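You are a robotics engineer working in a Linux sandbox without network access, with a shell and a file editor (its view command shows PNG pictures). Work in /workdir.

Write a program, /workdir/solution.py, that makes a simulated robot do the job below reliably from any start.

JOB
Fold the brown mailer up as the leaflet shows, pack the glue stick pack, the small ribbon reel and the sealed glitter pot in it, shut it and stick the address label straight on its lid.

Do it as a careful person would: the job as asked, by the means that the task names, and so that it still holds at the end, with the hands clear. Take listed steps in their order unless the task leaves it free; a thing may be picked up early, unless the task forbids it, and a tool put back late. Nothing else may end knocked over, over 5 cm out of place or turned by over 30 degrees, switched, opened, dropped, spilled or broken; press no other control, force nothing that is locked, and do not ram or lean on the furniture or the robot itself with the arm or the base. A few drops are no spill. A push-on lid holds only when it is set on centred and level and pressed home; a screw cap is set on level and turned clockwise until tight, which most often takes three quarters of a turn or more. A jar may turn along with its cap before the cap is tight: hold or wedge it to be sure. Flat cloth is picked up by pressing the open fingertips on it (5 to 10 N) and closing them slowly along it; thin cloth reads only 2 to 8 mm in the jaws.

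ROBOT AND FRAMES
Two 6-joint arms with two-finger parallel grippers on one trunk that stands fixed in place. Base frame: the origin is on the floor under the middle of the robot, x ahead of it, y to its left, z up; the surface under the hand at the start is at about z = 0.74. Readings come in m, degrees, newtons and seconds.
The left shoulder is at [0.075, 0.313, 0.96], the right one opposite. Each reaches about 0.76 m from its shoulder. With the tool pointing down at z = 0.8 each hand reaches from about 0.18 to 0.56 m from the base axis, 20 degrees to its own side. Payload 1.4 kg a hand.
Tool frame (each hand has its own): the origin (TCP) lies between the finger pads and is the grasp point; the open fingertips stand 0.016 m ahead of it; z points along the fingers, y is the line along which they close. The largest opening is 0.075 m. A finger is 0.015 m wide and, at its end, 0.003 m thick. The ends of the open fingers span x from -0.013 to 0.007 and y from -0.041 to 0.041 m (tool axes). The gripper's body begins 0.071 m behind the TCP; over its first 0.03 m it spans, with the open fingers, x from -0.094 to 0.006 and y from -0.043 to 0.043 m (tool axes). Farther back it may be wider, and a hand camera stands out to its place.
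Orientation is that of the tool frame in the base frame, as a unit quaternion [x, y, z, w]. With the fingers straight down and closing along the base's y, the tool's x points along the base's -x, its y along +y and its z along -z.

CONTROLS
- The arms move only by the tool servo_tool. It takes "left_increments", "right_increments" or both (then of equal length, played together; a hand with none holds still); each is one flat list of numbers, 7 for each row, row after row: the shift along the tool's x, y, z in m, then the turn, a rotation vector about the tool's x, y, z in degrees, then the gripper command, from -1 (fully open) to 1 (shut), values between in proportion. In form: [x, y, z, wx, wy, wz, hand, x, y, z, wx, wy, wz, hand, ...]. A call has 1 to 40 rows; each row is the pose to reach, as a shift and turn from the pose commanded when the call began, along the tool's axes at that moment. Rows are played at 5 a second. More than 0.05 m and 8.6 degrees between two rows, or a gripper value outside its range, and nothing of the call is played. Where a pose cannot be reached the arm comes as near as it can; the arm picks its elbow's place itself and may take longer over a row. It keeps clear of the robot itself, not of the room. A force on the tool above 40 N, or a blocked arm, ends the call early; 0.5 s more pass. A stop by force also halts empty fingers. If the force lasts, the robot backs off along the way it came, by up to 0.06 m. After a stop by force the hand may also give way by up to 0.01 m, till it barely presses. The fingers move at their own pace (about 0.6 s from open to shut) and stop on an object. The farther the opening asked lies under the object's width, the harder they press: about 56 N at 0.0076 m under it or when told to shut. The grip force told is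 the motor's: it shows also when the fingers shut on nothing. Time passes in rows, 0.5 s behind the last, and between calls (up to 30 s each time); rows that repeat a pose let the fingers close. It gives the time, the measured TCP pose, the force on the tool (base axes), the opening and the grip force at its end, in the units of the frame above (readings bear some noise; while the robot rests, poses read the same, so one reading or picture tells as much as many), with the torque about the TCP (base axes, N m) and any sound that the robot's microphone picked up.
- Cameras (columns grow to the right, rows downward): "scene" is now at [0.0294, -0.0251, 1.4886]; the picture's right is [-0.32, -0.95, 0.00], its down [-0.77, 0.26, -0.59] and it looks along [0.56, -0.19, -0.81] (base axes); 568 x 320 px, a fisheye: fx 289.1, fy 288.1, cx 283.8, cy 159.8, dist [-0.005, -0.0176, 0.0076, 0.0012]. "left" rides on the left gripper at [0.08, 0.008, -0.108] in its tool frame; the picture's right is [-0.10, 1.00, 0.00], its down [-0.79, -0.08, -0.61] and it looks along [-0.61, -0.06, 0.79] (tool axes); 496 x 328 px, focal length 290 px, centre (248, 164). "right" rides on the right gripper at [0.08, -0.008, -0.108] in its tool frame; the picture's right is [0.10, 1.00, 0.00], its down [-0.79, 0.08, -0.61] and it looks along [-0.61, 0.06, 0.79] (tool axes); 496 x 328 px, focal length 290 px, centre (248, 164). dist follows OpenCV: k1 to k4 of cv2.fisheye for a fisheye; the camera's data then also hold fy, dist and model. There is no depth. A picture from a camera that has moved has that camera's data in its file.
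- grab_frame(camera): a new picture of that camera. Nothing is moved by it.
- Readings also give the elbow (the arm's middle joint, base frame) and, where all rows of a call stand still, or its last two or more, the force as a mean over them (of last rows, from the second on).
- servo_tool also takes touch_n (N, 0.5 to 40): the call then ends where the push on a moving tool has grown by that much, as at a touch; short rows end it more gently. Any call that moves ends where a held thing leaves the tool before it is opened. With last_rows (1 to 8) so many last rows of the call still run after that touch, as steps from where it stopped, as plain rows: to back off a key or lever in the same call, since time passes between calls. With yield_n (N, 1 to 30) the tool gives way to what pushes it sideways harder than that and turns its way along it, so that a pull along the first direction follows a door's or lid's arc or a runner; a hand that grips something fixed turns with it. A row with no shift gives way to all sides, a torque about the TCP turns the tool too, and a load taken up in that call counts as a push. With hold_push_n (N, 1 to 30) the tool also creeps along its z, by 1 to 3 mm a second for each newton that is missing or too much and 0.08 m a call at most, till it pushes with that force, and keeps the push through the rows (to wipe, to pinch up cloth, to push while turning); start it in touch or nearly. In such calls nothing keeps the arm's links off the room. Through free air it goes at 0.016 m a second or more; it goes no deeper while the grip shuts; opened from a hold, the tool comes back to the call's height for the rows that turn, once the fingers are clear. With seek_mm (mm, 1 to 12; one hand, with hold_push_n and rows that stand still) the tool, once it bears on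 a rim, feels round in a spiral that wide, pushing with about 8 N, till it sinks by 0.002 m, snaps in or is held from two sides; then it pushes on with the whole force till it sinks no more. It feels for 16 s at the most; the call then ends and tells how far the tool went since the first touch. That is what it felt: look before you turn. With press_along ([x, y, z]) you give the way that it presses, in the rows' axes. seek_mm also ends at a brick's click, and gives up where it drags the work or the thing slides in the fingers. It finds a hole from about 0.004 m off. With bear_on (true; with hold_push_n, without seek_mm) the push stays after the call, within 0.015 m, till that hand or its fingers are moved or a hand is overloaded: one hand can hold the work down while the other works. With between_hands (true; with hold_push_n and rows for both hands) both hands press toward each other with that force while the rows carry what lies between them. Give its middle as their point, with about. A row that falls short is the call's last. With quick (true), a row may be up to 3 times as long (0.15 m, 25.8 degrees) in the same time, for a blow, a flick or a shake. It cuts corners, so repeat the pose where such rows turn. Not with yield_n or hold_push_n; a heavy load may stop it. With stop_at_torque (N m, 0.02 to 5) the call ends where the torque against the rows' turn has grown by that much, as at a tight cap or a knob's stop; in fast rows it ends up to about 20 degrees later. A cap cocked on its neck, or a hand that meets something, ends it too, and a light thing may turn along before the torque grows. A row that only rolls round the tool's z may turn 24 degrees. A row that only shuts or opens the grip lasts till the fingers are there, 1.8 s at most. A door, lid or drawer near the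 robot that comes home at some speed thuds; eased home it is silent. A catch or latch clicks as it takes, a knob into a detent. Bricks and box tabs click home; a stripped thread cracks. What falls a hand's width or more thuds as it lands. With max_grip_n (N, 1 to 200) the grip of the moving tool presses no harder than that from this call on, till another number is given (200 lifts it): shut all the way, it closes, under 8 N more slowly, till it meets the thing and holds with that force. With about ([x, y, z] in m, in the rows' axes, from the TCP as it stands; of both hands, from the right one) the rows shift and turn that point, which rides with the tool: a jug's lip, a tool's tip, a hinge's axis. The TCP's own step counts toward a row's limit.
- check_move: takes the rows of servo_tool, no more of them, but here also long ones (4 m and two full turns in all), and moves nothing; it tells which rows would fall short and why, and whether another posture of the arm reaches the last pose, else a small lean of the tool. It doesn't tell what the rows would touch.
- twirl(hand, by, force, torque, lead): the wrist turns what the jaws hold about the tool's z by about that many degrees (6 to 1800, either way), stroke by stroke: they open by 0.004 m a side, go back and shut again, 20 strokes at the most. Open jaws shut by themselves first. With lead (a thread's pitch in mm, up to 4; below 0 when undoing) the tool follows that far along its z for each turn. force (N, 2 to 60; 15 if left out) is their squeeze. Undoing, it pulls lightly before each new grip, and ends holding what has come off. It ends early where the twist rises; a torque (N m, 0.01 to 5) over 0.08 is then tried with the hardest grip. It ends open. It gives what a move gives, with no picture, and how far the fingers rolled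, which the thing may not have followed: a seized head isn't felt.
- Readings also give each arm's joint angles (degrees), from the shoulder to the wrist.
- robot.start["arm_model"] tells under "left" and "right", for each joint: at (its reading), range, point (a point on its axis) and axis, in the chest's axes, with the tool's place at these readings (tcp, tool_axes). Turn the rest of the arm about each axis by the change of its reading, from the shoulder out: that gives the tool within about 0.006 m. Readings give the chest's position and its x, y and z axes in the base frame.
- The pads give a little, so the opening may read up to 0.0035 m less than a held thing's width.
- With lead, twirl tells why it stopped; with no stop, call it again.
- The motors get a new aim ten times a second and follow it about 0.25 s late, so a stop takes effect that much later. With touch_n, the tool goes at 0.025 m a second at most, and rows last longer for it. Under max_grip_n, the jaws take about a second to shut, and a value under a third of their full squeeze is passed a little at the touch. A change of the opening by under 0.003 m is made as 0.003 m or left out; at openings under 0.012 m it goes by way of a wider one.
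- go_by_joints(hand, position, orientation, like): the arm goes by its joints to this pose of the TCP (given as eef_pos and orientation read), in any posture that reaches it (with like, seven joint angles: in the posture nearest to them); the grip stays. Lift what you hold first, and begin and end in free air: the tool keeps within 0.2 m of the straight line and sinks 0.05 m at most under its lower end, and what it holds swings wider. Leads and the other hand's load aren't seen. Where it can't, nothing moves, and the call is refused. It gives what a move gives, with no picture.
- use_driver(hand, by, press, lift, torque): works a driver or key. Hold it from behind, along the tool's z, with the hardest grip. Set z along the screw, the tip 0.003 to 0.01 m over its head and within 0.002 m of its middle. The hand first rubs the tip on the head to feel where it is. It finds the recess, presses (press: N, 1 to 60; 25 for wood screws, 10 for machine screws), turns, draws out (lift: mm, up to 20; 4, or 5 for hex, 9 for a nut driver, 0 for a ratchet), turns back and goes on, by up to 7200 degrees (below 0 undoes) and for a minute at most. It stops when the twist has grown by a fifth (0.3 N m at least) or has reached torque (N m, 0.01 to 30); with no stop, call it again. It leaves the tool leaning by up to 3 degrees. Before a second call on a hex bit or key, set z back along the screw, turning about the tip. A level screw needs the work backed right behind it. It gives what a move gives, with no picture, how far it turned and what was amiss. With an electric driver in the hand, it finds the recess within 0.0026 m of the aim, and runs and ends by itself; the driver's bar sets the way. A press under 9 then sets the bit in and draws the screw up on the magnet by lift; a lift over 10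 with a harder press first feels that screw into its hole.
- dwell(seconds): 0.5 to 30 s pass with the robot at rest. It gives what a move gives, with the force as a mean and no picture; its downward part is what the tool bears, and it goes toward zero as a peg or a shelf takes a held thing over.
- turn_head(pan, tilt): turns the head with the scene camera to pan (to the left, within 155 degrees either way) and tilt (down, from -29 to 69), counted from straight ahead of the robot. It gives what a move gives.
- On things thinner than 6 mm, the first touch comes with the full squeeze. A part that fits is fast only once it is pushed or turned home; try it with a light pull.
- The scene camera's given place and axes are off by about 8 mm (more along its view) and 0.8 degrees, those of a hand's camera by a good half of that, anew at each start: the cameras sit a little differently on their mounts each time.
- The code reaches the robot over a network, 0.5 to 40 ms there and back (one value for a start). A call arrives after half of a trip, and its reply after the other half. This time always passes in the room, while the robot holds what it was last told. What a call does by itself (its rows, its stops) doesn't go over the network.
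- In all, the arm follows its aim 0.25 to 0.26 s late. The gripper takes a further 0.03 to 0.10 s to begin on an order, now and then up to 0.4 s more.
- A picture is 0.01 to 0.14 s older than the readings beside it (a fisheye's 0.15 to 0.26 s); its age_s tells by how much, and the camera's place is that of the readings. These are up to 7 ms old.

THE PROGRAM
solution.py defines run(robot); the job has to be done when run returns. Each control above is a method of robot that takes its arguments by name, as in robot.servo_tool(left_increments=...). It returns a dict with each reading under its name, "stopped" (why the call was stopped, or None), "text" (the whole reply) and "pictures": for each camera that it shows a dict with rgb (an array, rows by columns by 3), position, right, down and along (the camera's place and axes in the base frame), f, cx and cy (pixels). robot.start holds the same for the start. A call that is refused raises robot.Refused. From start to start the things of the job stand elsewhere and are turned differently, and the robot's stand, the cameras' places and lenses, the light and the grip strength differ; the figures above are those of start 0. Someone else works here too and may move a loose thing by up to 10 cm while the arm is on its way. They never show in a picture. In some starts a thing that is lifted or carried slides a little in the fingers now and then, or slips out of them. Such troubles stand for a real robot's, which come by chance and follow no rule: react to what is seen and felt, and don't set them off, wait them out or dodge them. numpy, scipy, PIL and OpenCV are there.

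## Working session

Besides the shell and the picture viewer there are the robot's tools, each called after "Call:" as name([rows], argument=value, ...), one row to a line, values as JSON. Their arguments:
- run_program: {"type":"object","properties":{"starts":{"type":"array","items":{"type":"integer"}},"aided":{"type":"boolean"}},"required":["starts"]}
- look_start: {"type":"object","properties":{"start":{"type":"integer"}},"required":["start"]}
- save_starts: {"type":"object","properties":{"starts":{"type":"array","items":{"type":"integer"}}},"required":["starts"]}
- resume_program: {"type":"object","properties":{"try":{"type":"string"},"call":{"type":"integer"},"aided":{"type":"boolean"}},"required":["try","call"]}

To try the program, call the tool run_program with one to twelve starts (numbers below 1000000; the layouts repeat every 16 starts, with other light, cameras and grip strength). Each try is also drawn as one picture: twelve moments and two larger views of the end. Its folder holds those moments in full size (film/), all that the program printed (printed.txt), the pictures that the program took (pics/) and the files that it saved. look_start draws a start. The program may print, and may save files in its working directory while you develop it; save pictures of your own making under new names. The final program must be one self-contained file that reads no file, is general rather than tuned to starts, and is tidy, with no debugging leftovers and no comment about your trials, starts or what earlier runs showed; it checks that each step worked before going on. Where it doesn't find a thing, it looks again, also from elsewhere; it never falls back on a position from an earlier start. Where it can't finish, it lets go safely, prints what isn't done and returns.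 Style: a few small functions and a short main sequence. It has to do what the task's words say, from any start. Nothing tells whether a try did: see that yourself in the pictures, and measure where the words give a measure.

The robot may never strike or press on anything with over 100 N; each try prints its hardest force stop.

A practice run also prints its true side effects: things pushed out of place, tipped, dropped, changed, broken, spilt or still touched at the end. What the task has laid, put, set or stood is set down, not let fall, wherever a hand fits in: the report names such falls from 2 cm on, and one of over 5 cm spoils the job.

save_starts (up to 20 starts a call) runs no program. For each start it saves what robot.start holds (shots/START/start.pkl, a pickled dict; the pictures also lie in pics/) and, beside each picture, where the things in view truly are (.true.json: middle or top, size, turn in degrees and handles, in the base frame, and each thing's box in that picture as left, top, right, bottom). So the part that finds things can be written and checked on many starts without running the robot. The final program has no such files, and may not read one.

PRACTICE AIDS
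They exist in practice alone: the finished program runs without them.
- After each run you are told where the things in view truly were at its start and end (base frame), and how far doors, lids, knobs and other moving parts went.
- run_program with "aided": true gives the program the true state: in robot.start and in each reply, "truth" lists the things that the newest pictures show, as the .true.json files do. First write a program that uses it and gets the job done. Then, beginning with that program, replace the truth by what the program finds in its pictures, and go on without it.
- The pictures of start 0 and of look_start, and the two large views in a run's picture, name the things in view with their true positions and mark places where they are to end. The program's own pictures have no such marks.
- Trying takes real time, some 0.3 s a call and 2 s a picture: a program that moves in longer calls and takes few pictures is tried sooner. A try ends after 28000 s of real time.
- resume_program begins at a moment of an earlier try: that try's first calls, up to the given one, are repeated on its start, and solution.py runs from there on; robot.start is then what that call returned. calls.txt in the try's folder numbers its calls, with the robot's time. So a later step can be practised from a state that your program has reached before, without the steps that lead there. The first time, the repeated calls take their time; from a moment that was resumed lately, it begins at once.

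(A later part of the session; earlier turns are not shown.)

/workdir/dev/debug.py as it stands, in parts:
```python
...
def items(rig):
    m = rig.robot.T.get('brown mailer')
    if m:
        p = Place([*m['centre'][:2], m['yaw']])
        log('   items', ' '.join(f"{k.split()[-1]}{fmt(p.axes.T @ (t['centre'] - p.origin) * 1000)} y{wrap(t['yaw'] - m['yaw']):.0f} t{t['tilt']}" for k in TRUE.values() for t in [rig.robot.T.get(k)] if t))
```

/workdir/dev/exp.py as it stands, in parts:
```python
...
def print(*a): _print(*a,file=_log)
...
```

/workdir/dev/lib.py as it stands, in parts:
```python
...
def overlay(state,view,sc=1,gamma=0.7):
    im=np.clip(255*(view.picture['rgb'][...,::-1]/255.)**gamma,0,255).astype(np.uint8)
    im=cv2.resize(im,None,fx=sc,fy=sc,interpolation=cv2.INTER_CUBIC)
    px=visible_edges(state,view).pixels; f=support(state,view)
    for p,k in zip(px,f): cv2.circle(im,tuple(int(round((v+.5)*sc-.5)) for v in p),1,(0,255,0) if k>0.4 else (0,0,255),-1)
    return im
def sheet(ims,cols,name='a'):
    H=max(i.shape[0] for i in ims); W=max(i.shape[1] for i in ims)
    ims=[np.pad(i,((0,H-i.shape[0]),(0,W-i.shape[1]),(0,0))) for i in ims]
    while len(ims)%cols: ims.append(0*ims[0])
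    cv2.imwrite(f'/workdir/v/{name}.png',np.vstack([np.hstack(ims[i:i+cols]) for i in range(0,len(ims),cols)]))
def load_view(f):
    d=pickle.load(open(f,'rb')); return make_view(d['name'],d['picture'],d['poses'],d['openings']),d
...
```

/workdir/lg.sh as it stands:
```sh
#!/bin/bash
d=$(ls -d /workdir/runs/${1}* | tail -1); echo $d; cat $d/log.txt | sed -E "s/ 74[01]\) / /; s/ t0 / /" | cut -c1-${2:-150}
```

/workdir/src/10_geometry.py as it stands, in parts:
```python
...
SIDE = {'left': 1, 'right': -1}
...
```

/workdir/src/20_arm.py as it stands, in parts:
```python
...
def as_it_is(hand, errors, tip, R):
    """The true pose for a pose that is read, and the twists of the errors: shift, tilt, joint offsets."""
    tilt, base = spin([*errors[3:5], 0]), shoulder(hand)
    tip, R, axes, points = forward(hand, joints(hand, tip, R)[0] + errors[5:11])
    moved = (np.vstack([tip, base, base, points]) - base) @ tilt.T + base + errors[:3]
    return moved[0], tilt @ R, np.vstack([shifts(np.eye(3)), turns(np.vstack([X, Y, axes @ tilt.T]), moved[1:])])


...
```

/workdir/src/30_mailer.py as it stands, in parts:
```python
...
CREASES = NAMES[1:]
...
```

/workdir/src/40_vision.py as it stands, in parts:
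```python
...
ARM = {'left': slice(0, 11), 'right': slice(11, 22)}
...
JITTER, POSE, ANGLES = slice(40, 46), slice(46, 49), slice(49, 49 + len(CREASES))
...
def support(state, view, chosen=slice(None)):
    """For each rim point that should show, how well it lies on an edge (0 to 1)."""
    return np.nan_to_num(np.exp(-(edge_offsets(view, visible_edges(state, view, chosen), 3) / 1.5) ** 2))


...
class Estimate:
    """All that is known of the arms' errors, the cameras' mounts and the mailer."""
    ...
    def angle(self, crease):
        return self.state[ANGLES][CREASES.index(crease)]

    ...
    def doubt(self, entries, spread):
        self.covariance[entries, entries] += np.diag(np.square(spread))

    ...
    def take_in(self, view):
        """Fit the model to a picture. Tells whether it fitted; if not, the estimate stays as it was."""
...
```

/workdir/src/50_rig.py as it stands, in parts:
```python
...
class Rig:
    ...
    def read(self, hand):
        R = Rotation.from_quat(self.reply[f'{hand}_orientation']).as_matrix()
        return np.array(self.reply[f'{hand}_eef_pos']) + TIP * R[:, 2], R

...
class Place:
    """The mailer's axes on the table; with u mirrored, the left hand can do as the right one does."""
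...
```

```bash
cd /workdir; ./lg.sh "" 170
```

```text
/workdir/runs/092_start9
343 grip l(-328 -173 193) F(0 0 -0) w0.0/36N | (408 -27 -91 back=89 flap=56 front=90 LbackE=89 LfrontE=89 Linner=91 Louter=90 Ltop=88 Lwing=91 lid=-38 RbackE=89 RfrontE=8
344 arrive: l(-83 -19 70) e(2 -3 -2) F(-1 -1 0) w0 | (408 -27 -91 
345 press: l(-131 -55 -2) e(-46 -39 -61) F(-1 1 4) w0 | (408 -27 -91 
346 arrive: r(-41 123 183) e(-3 3 9) F(2 -2 1) w30 | (409 -27 742) -89 flap=58 lid=-43
347 insist: r(-41 61 177) e(-3 3 -0) F(-0 1 1) w21 | (410 -27 -89 back=90 flap=77 lid=-19
348 insist: r(-38 20 161) e(-2 -3 -3) F(-1 2 2) w38 | (409 -27 -89 flap=79 lid=6
349 insist: r(-38 -2 137) e(-3 -8 -8) F(1 -2 1) w44 | (409 -27 -89 flap=90 lid=20
350 insist: r(-37 7 134) e(-2 -4 -1) F(0 -2 3) w39/1N | (415 -26 -89 flap=95 lid=22
351 insist: r(-37 2 119) e(-1 -8 -5) F(0 -2 2) w30/5N | (421 -26 -89 back=91 flap=110 lid=35
352 insist: r(-36 -11 102) e(1 -8 -11) F(1 -2 2) w32/2N | (424 -27 -90 flap=104 lid=48
353 insist: r(-37 -18 93) e(1 -6 -11) F(-2 -0 1) w32/2N | (425 -27 -90 flap=103 lid=56
354 insist: r(-36 -23 84) e(2 -5 -7) F(0 -1 2) w32 | (427 -27 -91 flap=98 lid=62
355 insist: r(-39 -26 83) e(-1 2 8) F(0 -2 6) w32/5N | (427 -27 -91 flap=99 front=91
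356 insist: r(-31 -44 59) e(7 -12 -19) F(-0 -0 -0) w32 | (420 -31 -89 flap=62 front=90 lid=82
357 insist: r(-30 -49 65) e(8 -13 -17) F(1 -1 1) w35 | (419 -31 -88 lid=80
358 insist: r(-28 -56 62) e(10 -11 -18) F(-1 1 2) w50 | (418 -32 -88 flap=59 lid=84
359 arrive: l(-85 -13 89) e(-1 3 -0) F(0 0 -2) w0 | (418 -32 -88 
360 arrive: l(-325 -172 194) e(-1 -0 4) F(-1 -1 -0) w0 | (418 -32 -88 
361 insist: r(-29 -57 58) e(9 -9 -9) F(2 -2 10) w50 | (418 -32 -88 flap=43 lid=86
362 insist: r(-28 -57 55) e(10 -8 -2) F(5 -4 21) w50 | (418 -32 -88 flap=26 lid=87
363 wait 10 | (418 -32 -88 front=92
364 arrive: r(-39 -52 113) e(-1 -2 -4) F(-2 2 -1) w50 | (418 -27 -88 flap=44 lid=53
365 arrive: r(278 -166 191) e(2 -6 1) F(0 -2 -1) w50 | (418 -27 -88 
366   look scene ok n164 0.66  (425 -27 -89) front=88~1 back=90~0 lid=92~1 flap=90~1 LfrontE=89~2 LbackE=89~2 Louter=90~1 Ltop=87~1 Linner=90~1 Lwing=91~2 RfrontE=90~1 Rb
   items pack(-1 24 12) y178 reel(-29 -23 15) y117 t0 pot(37 -22 16) y-142 t0 label(274 46 75) y-26 t0
== shut: call 366, t=0 s, real 123 s
367 arrive: r(489 -214 210) e(1 4 -0) F(-1 -1 -1) w50 | (418 -27 -88 
368   spot scene label: (482 -300 815) y-113.0 f0.90 | (474 -299 815) y-114 t0
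369 arrive: r(249 6 130) e(-4 2 5) F(0 -1 0) w75 | (418 -27 -88 
370   spot right label: (476 -299 819) y-113.1 f0.80 | (474 -299 815) y-114 t0
371 arrive: r(253 -3 120) e(0 -1 -5) F(-0 -0 1) w75 | (418 -27 -88 
372   spot right label: (479 -304 817) y-112.0 f0.87 | (474 -299 815) y-114 t0
373 arrive: r(261 4 126) e(2 2 1) F(0 -1 -1) w75 | (418 -27 -88 
374   spot right label: (478 -303 818) y-112.3 f0.82 | (474 -299 815) y-114 t0
375 arrive: r(268 22 76) e(-3 -1 2) F(-1 -1 1) w30 | (418 -27 -88 
376 grip r(270 24 81) F(1 -3 0) w0.3/48N | (418 -27 -88 
377 arrive: r(273 24 124) e(2 1 0) F(-1 -0 -0) w0 | (418 -27 -88 
swing 30
378 arrive: r(24 -17 101) e(0 -2 1) F(1 -1 2) w0 | (418 -23 -88 lid=62
379   spot scene label: None | (425 -47 829) y-90 t35
Traceback (most recent call last):
  File "solution.py", line 1616, in run
    try: test(robot)
         ~~~~^^^^^^^
  File "solution.py", line 1640, in test
    swing, shift = line_up_label(rig, swing); log(swing, shift * 1000)
                   ~~~~~~~~~~~~~^^^^^^^^^^^^
  File "solution.py", line 1510, in line_up_label
    raise Trouble('the label is not in the hand')
<run_path>.Trouble: the label is not in the hand
```

```bash
cd /workdir && cat > dev/t6.py <<'E'
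exec(open('/workdir/dev/lib.py').read())
ims=[]
for f in sys.argv[1:]:
    v,d=load_view(f); k=Estimate(); k.state,k.covariance=d['state'].copy(),d['covariance'].copy(); k.doubt(POSE,(0.006,0.006,3)); b=k.state.copy(); t=time.time()
    ok=k.take_in(v); fit=support(k.state,v)
    rel = lambda st: Place(st[POSE]).axes.T @ (as_it_is(v.name, st[ARM[v.name]], *v.poses[v.name])[0] - Place(st[POSE]).origin) * 1000
    print(f,v.name,ok,len(fit),fit.mean().round(2),(rel(k.state)-rel(b)) if v.name in SIDE else '',k.pose*[1000,1000,1],d['truth']['brown mailer']['centre'],round(time.time()-t,1))
    print('   ',' '.join(f'{c}={k.angle(c):.0f}' for c in CREASES))
    ims.append(overlay(k.state,v,1))
sheet(ims,2)
E
python3 dev/t6.py runs/091*/view0299.pkl runs/091*/view0323.pkl runs/091*/view0340.pkl runs/092*/view0379.pkl; grep -h "click_tab\|seat\|press: [lr](.*[89][0-9] " runs/075*/log.txt runs/069*/log.txt | cut -c1-120
```

```text
runs/091_start9/view0299.pkl left True 169 0.72 [-1.36 -6.71  0.07] [407.42 -21.4  -90.25] [0.4, -0.021, 0.741] 0.1
    front=88 back=90 lid=-36 flap=51 left front ear=89 left back ear=89 left outer=90 left top=87 left inner=91 left wing=91 right front ear=89 right back ear=89 right outer=90 right top=86 right inner=93 right wing=91
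runs/091_start9/view0323.pkl left True 190 0.65 [-3.51 -8.22 -0.09] [416.08 -25.88 -90.84] [0.407, -0.025, 0.741] 0.1
    front=88 back=90 lid=-38 flap=53 left front ear=89 left back ear=89 left outer=90 left top=87 left inner=90 left wing=91 right front ear=90 right back ear=89 right outer=90 right top=86 right inner=93 right wing=91
runs/091_start9/view0340.pkl left True 201 0.69 [-5.03 -1.51 -0.43] [416.29 -28.85 -90.27] [0.408, -0.027, 0.741] 0.1
    front=88 back=89 lid=-35 flap=51 left front ear=89 left back ear=89 left outer=90 left top=87 left inner=90 left wing=91 right front ear=90 right back ear=89 right outer=90 right top=86 right inner=93 right wing=91
runs/092_start9/view0379.pkl scene False 115 0.35  [424.78 -26.9  -88.51] [0.418, -0.023, 0.741] 0.1
    front=88 back=90 lid=92 flap=90 left front ear=89 left back ear=89 left outer=90 left top=87 left inner=90 left wing=91 right front ear=90 right back ear=89 right outer=90 right top=86 right inner=93 right wing=91
214 press: l(-80 -1 56) e(0 -0 -4) F(-1 -1 10) w0 | (392 -21 741) -92 t0 Linner=90 Ltop=89
170 press: r(88 -5 57) e(1 -5 -4) F(1 -0 10) w0 | (388 -19 741) -92 t0 Rinner=93
176 press: r(25 2 -1) e(9 -5 -7) F(3 -3 23) w0 | (387 -19 741) -92 t0 
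```

View /workdir/v/a.png

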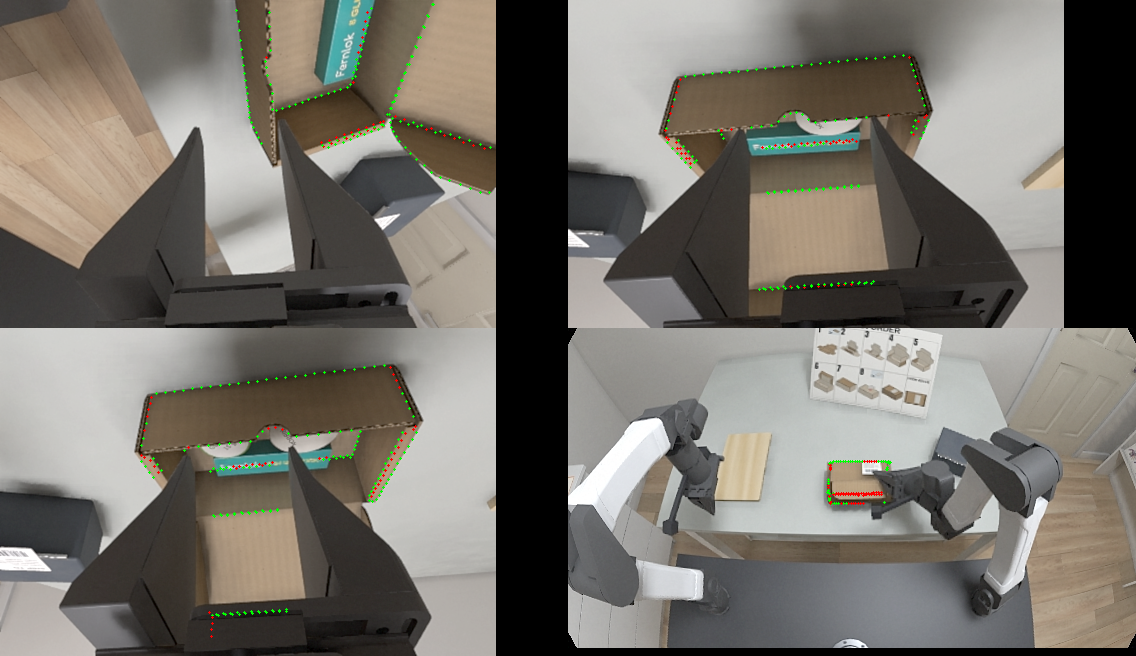

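```bash
cd /workdir && grep -h "LbackE=-\|RbackE=-\|frontE=-" runs/05[79]*/log.txt runs/060*/log.txt | cut -c1-200 | head -8; echo; cut -c1-150 runs/060*/log.txt | grep "|" | sed -E 's/.*\| //' | grep "=" | head -50 | tr '\n' ';'; echo; cat dev/r1[0-9].py | grep -n "bend_back_wall\|start_front\|place_for\|calibrate\|Room\|hold = touching" | head; grep -l "place_for" dev/*.py; cat dev/r5.py
```

```text
59 bend: r(1 -5 42) e(-2 -13 10) F(2 6 14) w0 | (390 23 741) 176 t0 back=144 flap=-2 front=18 LbackE=-19 RbackE=-19
60 bear: r(1 -6 40) e(-2 -12 12) F(2 6 13) w0 | (390 23 741) 176 t0 back=147 flap=-3 front=18 LbackE=-28 lid=-4 RbackE=-28
61 bear: r(1 -7 39) e(-2 -11 13) F(1 7 15) w0 | (390 23 741) 176 t0 back=148 flap=-3 front=18 LbackE=-31 lid=-5 RbackE=-31
62 wait 10 | (390 24 741) 176 t0 back=152 flap=-4 front=18 LbackE=-49 lid=-10 RbackE=-49
63 arrive: r(3 115 149) e(0 3 -2) F(-0 0 -0) w0 | (390 24 741) 176 t0 back=90 front=18 LbackE=-25
65 arrive: l(168 -264 189) e(2 3 -1) F(1 1 -1) w0 r(124 327 191) e(-1 -5 1) F(1 -1 -0) w0 | (390 24 741) 176 t0 back=90 front=18 RbackE=-25
66   look scene ok n209 0.82  (397 22 176) front=18~1 back=91~1 LbackE=-25~1 RbackE=-49~1 | (390 24 741) 176 t0 front=18 RbackE=-25
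67 arrive: r(0 50 180) e(0 2 2) F(1 -0 0) w50 | (390 24 741) 176 t0 back=90 front=18 LbackE=-25 RbackE=-25

(386 -17 741) -91 t0 back=76 front=88 LbackE=-25 RbackE=-25 RfrontE=-17;(386 -17 741) -91 t0 back=76 front=88 LbackE=-25 RbackE=-25 RfrontE=-17;(386 -17 741) -91 t0 back=76 front=88 LbackE=-25 RbackE=-25 RfrontE=-17;(386 -17 741) -91 t0 back=81 front=88 LbackE=153 LfrontE=-17 RbackE=-25 RfrontE=-17;(386 -17 741) -91 t0 back=81 front=88 LbackE=151 LfrontE=-17 RbackE=-25 RfrontE=-17;(386 -17 741) -91 t0 back=81 front=88 LbackE=150 LfrontE=-17 RbackE=-25 RfrontE=-17;(386 -17 741) -91 t0 back=81 front=88 LbackE=88 LfrontE=-17 RbackE=-25;(386 -17 741) -91 t0 back=81 front=88 LfrontE=-17 RbackE=-25 RfrontE=-17;(387 -16 741) -91 t0 back=81 front=83 LbackE=88 LfrontE=158 RbackE=-25 RfrontE=-17;(387 -16 741) -91 t0 back=81 front=83 LbackE=88 LfrontE=148 RbackE=-25 RfrontE=-17;(387 -16 741) -91 t0 back=81 front=83 LbackE=88 LfrontE=147 RbackE=-25 RfrontE=-17;(387 -16 741) -91 t0 back=81 front=83 LbackE=88 LfrontE=84 RbackE=-25 RfrontE=-17;(387 -16 741) -91 t0 back=81 front=83 LbackE=88 LfrontE=84;(387 -16 741) -91 t0 LfrontE=84 RfrontE=-17;(387 -16 741) -91 t0 LfrontE=8;(387 -16 741) -91 t0 back=81 front=83 LbackE=88 LfrontE=84 RbackE=-25;(387 -16 741) -91 t0 back=81 front=83 LbackE=88 LfrontE=84;(387 -16 741) -91 t0 back=81 front=83 LbackE=88 LfrontE=84 RbackE=-25;(387 -16 741) -91 t0 back=85 front=83 LbackE=88 LfrontE=84 RbackE=150 RfrontE=-17;(387 -16 741) -91 t0 back=85 front=83 LbackE=88 LfrontE=84 RbackE=150 RfrontE=-17;(387 -16 741) -91 t0 back=84 front=83 LbackE=88 LfrontE=84 RfrontE=-17;(387 -16 741) -91 t0 back=84 front=83 LbackE=88 LfrontE=84 RfrontE=-17;(387 -16 741) -91 t0 back=84 front=83 LbackE=88 LfrontE=84 RbackE=89 RfrontE=163;(387 -16 741) -91 t0 back=84 front=83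 LbackE=88 LfrontE=84 RbackE=89 RfrontE=146;(387 -16 741) -91 t0 back=84 front=83 LbackE=88 LfrontE=84 RbackE=89 RfrontE=149;(388 -16 741) -91 t0 back=84 front=83 LbackE=88 LfrontE=84 RbackE=89 RfrontE=150;(388 -16 741) -91 t0 back=84 front=83 LbackE=88 LfrontE=84 RfrontE=85;(388 -16 741) -91 t0 back=84 front=83 LbackE=88 LfrontE=84 RfrontE=85;(388 -16 741) -91 t0 back=84 front=83 LbackE=88 LfrontE=84 RfrontE=85;(388 -16 741) -91 t0 back=82 front=83 LbackE=88 LfrontE=84 RbackE=89 RfrontE=85 Rinner=7 Rou;(388 -16 741) -91 t0 back=81 front=83 LbackE=88 LfrontE=84 RbackE=89 RfrontE=85 Rinner=7 Rou;(388 -16 741) -91 t0 back=80 front=83 LbackE=88 LfrontE=84 RbackE=89 RfrontE=85 Rinner=8 Rou;(388 -16 741) -91 t0 back=80 front=83 LbackE=88 LfrontE=84 RbackE=89 RfrontE=85 Rinner=23 Rtop=;(388 -16 741) -91 t0 back=80 front=83 LbackE=88 LfrontE=84 RbackE=89 RfrontE=85 Rinner=43 Rtop;(388 -16 741) -91 t0 back=80 front=83 LbackE=88 LfrontE=84 RfrontE=85 Rinner=17;(388 -16 741) -91 t0 back=80 front=83 LbackE=88 LfrontE=84 RbackE=89 RfrontE=85 Rinner=35 Route;(388 -16 741) -91 t0 back=80 front=83 LbackE=88 LfrontE=84 RbackE=89 RfrontE=85 Rinner=34 Rout;(389 -16 741) -91 t0 back=80 front=83 LbackE=88 LfrontE=84 RfrontE=86 Rinner=14 Router=75;(387 -17 741) -93 t0 back=80 front=83 LbackE=88 LfrontE=84 RbackE=89 RfrontE=85 Rinner=12 Rou;(387 -17 741) -93 t0 back=80 front=83 LbackE=88 LfrontE=84 RbackE=89 RfrontE=85 Rinner=14 Router=34;(387 -17 741) -93 t0 back=80 front=83 LbackE=88 LfrontE=84 RbackE=89 RfrontE=85 Rinner=14 Route;(387 -17 741) -93 t0 back=80 front=83 LbackE=88 LfrontE=84 RbackE=89 RfrontE=85 Rinner=4 Router=42;(387 -18 741) -92 t0 back=80 front=83 LbackE=88 LfrontE=84 RbackE=89 RfrontE=85 Rinner=5 Router=;(387 -18 741) -92 t0 back=80 front=83 LbackE=88 LfrontE=84 RbackE=89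 RfrontE=85 Rinner=6 Router;(400 -14 751) -84 t7 back=80 front=83 LbackE=88 LfrontE=84 Louter=8 RbackE=89 RfrontE=85 Rinner;(393 -16 741) -90 t0 back=80 front=83 LbackE=88 LfrontE=84 RbackE=89 RfrontE=85 Rinner=5 Rout;(393 -16 741) -90 t0 back=80 front=83 LbackE=88 LfrontE=84 RbackE=89 RfrontE=85 Rinner=14 Router=34 Rtop=24;(393 -16 741) -90 t0 back=80 front=83 LbackE=88 LfrontE=84 RfrontE=85 Rinner=16 Router=34 Rtop=2;(393 -16 741) -90 t0 back=80 front=83 LbackE=88 LfrontE=84 RbackE=89 RfrontE=85 Rinner=16;(393 -16 741) -90 t0 back=80 front=83 LbackE=88 LfrontE=84 RbackE=89 Rinner=16;
109:    rig = begin(robot, '028_start0', 'calibrated')
dev/r4.py
dev/t5.py
def test(robot):
    rig = begin(robot, '031', 'x')
    start_front_wall(rig, 'left', 1)
    mailer = rig.mailer()
    hold = touching(mailer.at(0, -0.035, 0.003), mailer.tool(0, -52, 0))
    park(rig, 'right')
    come_down(rig, {'left': hold}, 0.12)
    press(rig, 'left', hold, 13)
    locate(rig)
    bend_back_wall(rig, 'left', 1, 140)
    let_go(rig, {'left': hold}, 0.05)
    park(rig, *SIDE); locate(rig)
    mark(rig, 'back')
    carry(rig, np.array([0.39, -0.02, -90]))
    locate(rig)
    mark(rig, 'carried')
    bend_front_wall(rig, 142)
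    park(rig, *SIDE); locate(rig)
    mark(rig, 'front')
```

```bash
cd /workdir && cat dev/r2.py dev/r3.py | head -60; python3 - <<'E'
import pickle,json,glob
L=pickle.load(open('dev/layouts.pkl','rb')); print(type(L), (L[0] if not isinstance(L,dict) else list(L.items())[0]).__repr__()[:900])
print(glob.glob('shots/3/*'),glob.glob('shots/3/pics/*'))
E
```

```text
def drag2(rig, turn, lean, roll, opening, press, pull, side=0):
    pose = rig.known.pose; goal = pose + [0, 0, turn]; pivot = np.array([0, 0.03])
    across = spin(-(pose[2] + turn / 2) * Z)[:2, 1] * 0.08
    paths = {}
    for hand, s in SIDE.items():
        c = Place(pose).at(*pivot)
        tips = np.array([c + Place(p).axes @ [*(s * across), 0.003] for p in np.linspace(pose, goal, 7)])
        pulls = pull * unit(np.gradient(tips, axis=0))
        slide = [Way(tip, from_shoulder(hand, tip, lean, side, roll), opening, press * (p - Z)) for tip, p in zip(tips, pulls)]
        first, last = Way(tips[0], slide[0].R, opening), Way(tips[-1], slide[-1].R, opening)
        paths[hand] = [raised(first, 0.06), raised(first, 0.015), first, first._replace(force=-press * Z), *slide, last._replace(force=-press * Z), last, raised(last, 0.03)]
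    log('TRY', turn, lean, roll, opening, press, pull)
    rig.move({hand: ways[:2] for hand, ways in paths.items()}); rig.settle(*SIDE)
    rig.move({hand: ways[2:4] for hand, ways in paths.items()}, step=0.015)
    rig.move({hand: ways[4:-3] for hand, ways in paths.items()}, step=0.015)
    rig.move({hand: ways[-3:] for hand, ways in paths.items()})
    t = rig.robot.T['brown mailer']; rig.known.state[POSE] = t['centre'][0] + 0.006, t['centre'][1] - 0.001, t['yaw']
def test(robot):
    rig = begin(robot, '025', 'calibrated')
    for a in [(-30, 30, 90, 0, 4, .6), (30, 30, 90, 0, 2, .6), (-30, 30, 90, 0, 1, .6), (30, 30, 0, 0, 3, .6), (-30, 30, 0, 0, 3, .6), (30, 15, 90, 0, 3, .6), (-30, 15, 90, 0.0, 6, .7), (30, 30, 90, 0.0, 6, .7)]:
        try: drag2(rig, *a)
        except Trouble as t: log(t)
def test(robot):
    rig = begin(robot)
    park(rig, *SIDE, wide=True)
    rig.known.state[POSE] = 0.42, -0.05, 0
    find_mailer(rig, range(0, 360, 5))
    for hand in SIDE: calibrate(rig, hand)
    mark(rig, 'calibrated')
<class 'dict'> (0, {'brown mailer': {'name': 'brown mailer', 'centre': [0.37, -0.067, 0.741], 'size': [0.176, 0.103, 0.003], 'yaw': -91.0, 'tilt': 0, 'foot_top_z': [0.74, 0.743]}, 'glue stick pack': {'name': 'glue stick pack', 'centre': [0.353, 0.374, 0.761], 'size': [0.104, 0.028, 0.018], 'yaw': 141.0, 'tilt': 0, 'foot_top_z': [0.752, 0.77], 'box': [69, 47, 126, 138]}, 'brown mailer inside': {'name': 'brown mailer inside', 'top': [0.374, -0.067, 0.743], 'size': [0.132, 0.076], 'yaw': -91.0}, 'small ribbon reel': {'name': 'small ribbon reel', 'centre': [0.579, 0.309, 0.76], 'size': [0.054, 0.054, 0.024], 'yaw': 126.0, 'tilt': 18, 'foot_top_z': [0.737, 0.783]}, 'sealed glitter pot': {'name': 'sealed glitter pot', 'centre': [0.491, 0.235, 0.765], 'size': [0.04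, 0.04, 0.026], 'yaw': 174.0, 'tilt': 0, 'foot_top_z': [0.752, 0.778], 'box': [21, 178, 61, 210]}, 'brown mailer front wall': {'name': 'brown maile
['shots/3/start.pkl', 'shots/3/pics'] ['shots/3/pics/000_scene.png', 'shots/3/pics/000_left.json', 'shots/3/pics/000_left.png', 'shots/3/pics/000_scene.json', 'shots/3/pics/000_scene.true.json', 'shots/3/pics/000_right.true.json', 'shots/3/pics/000_right.png', 'shots/3/pics/000_left.true.json', 'shots/3/pics/000_right.json']
```

```bash
cd /workdir && cat dev/r4.py dev/t5.py; grep -n "back = \|hold = touching" dev/r1[0-4].py | head; python3 - <<'E'
import pickle
L=pickle.load(open('dev/layouts.pkl','rb'))
for k,v in L.items():
    o=f'{k:2d} '
    for n in 'order parts board','label feeder','order leaflet','glue stick pack','small ribbon reel','sealed glitter pot':
        t=v.get(n); o+= f"{n.split()[-1]}({t['centre'][0]:.2f},{t['centre'][1]:.2f};{t['yaw']:.0f}) " if t else f'{n.split()[-1]}? '
    print(o)
print(L[0].get('order parts board'),L[0].get('order leaflet'),L[0].get('brown mailer inside'))
E
```

```text
def test(robot):
    rig = begin(robot, '025', 'calibrated')
    park(rig, *SIDE, wide=True)
    room = rig.room = Room(rig.known.state, rig.view('scene'))
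    turn_flat_blank(rig, room, room.place_for(RIM_POINT[OUTER][:, :2], 180, np.array([0.38, 0.03])))
    mark(rig, 'turned')
    start_back_wall(rig, 'left', 1)
    mark(rig, 'x')
    mailer = rig.mailer()
    hold = touching(mailer.at(0, -0.035, 0.003), mailer.tool(0, -52, 0))
    park(rig, 'right')
    come_down(rig, {'left': hold}, 0.12)
    press(rig, 'left', hold, 13)
    locate(rig); rig.look('left')
    bend_back_wall(rig, 'left', 1, 140)
    let_go(rig, {'left': hold}, 0.05)
    park(rig, *SIDE); locate(rig)
    mark(rig, 'back')
exec(open('/workdir/dev/lib.py').read())
v,d=load_view('runs/029_start9/view0029.pkl'); v2,d2=load_view('runs/029_start9/view0034.pkl')
room=Room(d['state'],v); goal=room.place_for(RIM_POINT[OUTER][:, :2], 180, np.array([0.38, 0.03])); print(goal)
pushes=strokes(); changes=np.array([pivoted(np.zeros(3), pole, turn) for _, pole, turn in pushes])
for pose in (d['state'][POSE],np.array([.42,.071,212])):
    rig=fake_rig(d['state'])
    ends = followed(pose, changes); later = misses(followed(ends[:, None], changes[::5]), goal).min(1)
    for best in np.argsort(0.4 * misses(ends, goal) + np.minimum(misses(ends, goal), later + 0.01)):
        k, pole, turn = pushes[best]
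        plan = pushing_ways(rig, room, [pivoted(pose, pole, part) for part in np.linspace(0, turn, 7)], k)
        if plan: break
    h,ws=plan; print(h,turn)
    for w in ws[1::2]:
        p=unit(w.force*[1,1,0]); q=joints(h,w.tip,w.R)[0]; ax,pts=forward(h,q)[2:]
        J=np.cross(ax,w.tip-pts).T
        for name,K in (('K',STIFFNESS),('M',np.array([.3,.3,.12,.03,.012,.002]))):
            C=J/K@J.T; print(name,'Cnn %.4f Cnt %.4f'%(Z@C@Z, Z@C@p),end='  ')
        print(w.tip,p,'lever',(w.R@[.044,0,.182])@p)
 0 board? feeder? leaflet? pack(0.35,0.37;141) reel(0.58,0.31;126) pot(0.49,0.23;174) 
 1 board(0.53,0.21;-91) feeder(0.61,-0.47;-65) leaflet? pack(0.63,0.18;-46) reel(0.41,0.12;-8) pot(0.55,0.28;-108) 
 2 board(0.44,0.19;-96) feeder? leaflet? pack(0.45,0.12;0) reel(0.35,0.13;65) pot(0.50,0.28;90) 
 3 board(0.48,0.25;-92) feeder(0.48,-0.38;-110) leaflet? pack(0.60,0.30;120) reel(0.43,0.32;-173) pot(0.37,0.20;-139) 
 4 board(0.39,0.35;-79) feeder? leaflet? pack(0.28,0.38;71) reel(0.35,0.28;-121) pot(0.37,0.42;-106) 
 5 board(0.36,0.23;-113) feeder? leaflet? pack(0.40,0.23;-56) reel(0.31,0.16;-132) pot(0.33,0.30;-148) 
 6 board(0.40,0.40;-83) feeder? leaflet? pack(0.33,0.30;-124) reel(0.44,0.34;0) pot(0.32,0.48;-146) 
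 7 board? feeder? leaflet? pack(0.46,0.34;144) reel(0.38,0.21;-48) pot(0.35,0.37;120) 
 8 board? feeder? leaflet? pack(0.57,0.32;-85) reel(0.45,0.25;-3) pot(0.42,0.34;-71) 
 9 board(0.49,0.35;-90) feeder(0.53,-0.31;-122) leaflet? pack(0.57,0.44;-169) reel(0.49,0.29;36) pot(0.45,0.41;146) 
10 board? feeder? leaflet? pack(0.44,0.25;-96) reel(0.22,0.18;42) pot(0.37,0.23;-140) 
11 board(0.39,0.28;-86) feeder(0.43,-0.30;-59) leaflet? pack(0.49,0.40;174) reel(0.29,0.37;-98) pot(0.49,0.28;4) 
12 board? feeder? leaflet? pack(0.45,0.14;-11) reel(0.35,0.26;-1) pot(0.56,0.23;119) 
13 board(0.39,0.35;-73) feeder(0.48,-0.33;-97) leaflet? pack(0.52,0.36;117) reel(0.42,0.27;2) pot(0.35,0.38;128) 
14 board? feeder? leaflet? pack(0.33,0.28;171) reel(0.37,0.35;-15) pot(0.48,0.35;-123) 
15 board(0.36,0.25;-89) feeder? leaflet? pack(0.46,0.32;-142) reel(0.33,0.17;40) pot(0.27,0.34;-40) 
None None {'name': 'brown mailer inside', 'top': [0.374, -0.067, 0.743], 'size': [0.132, 0.076], 'yaw': -91.0}
```

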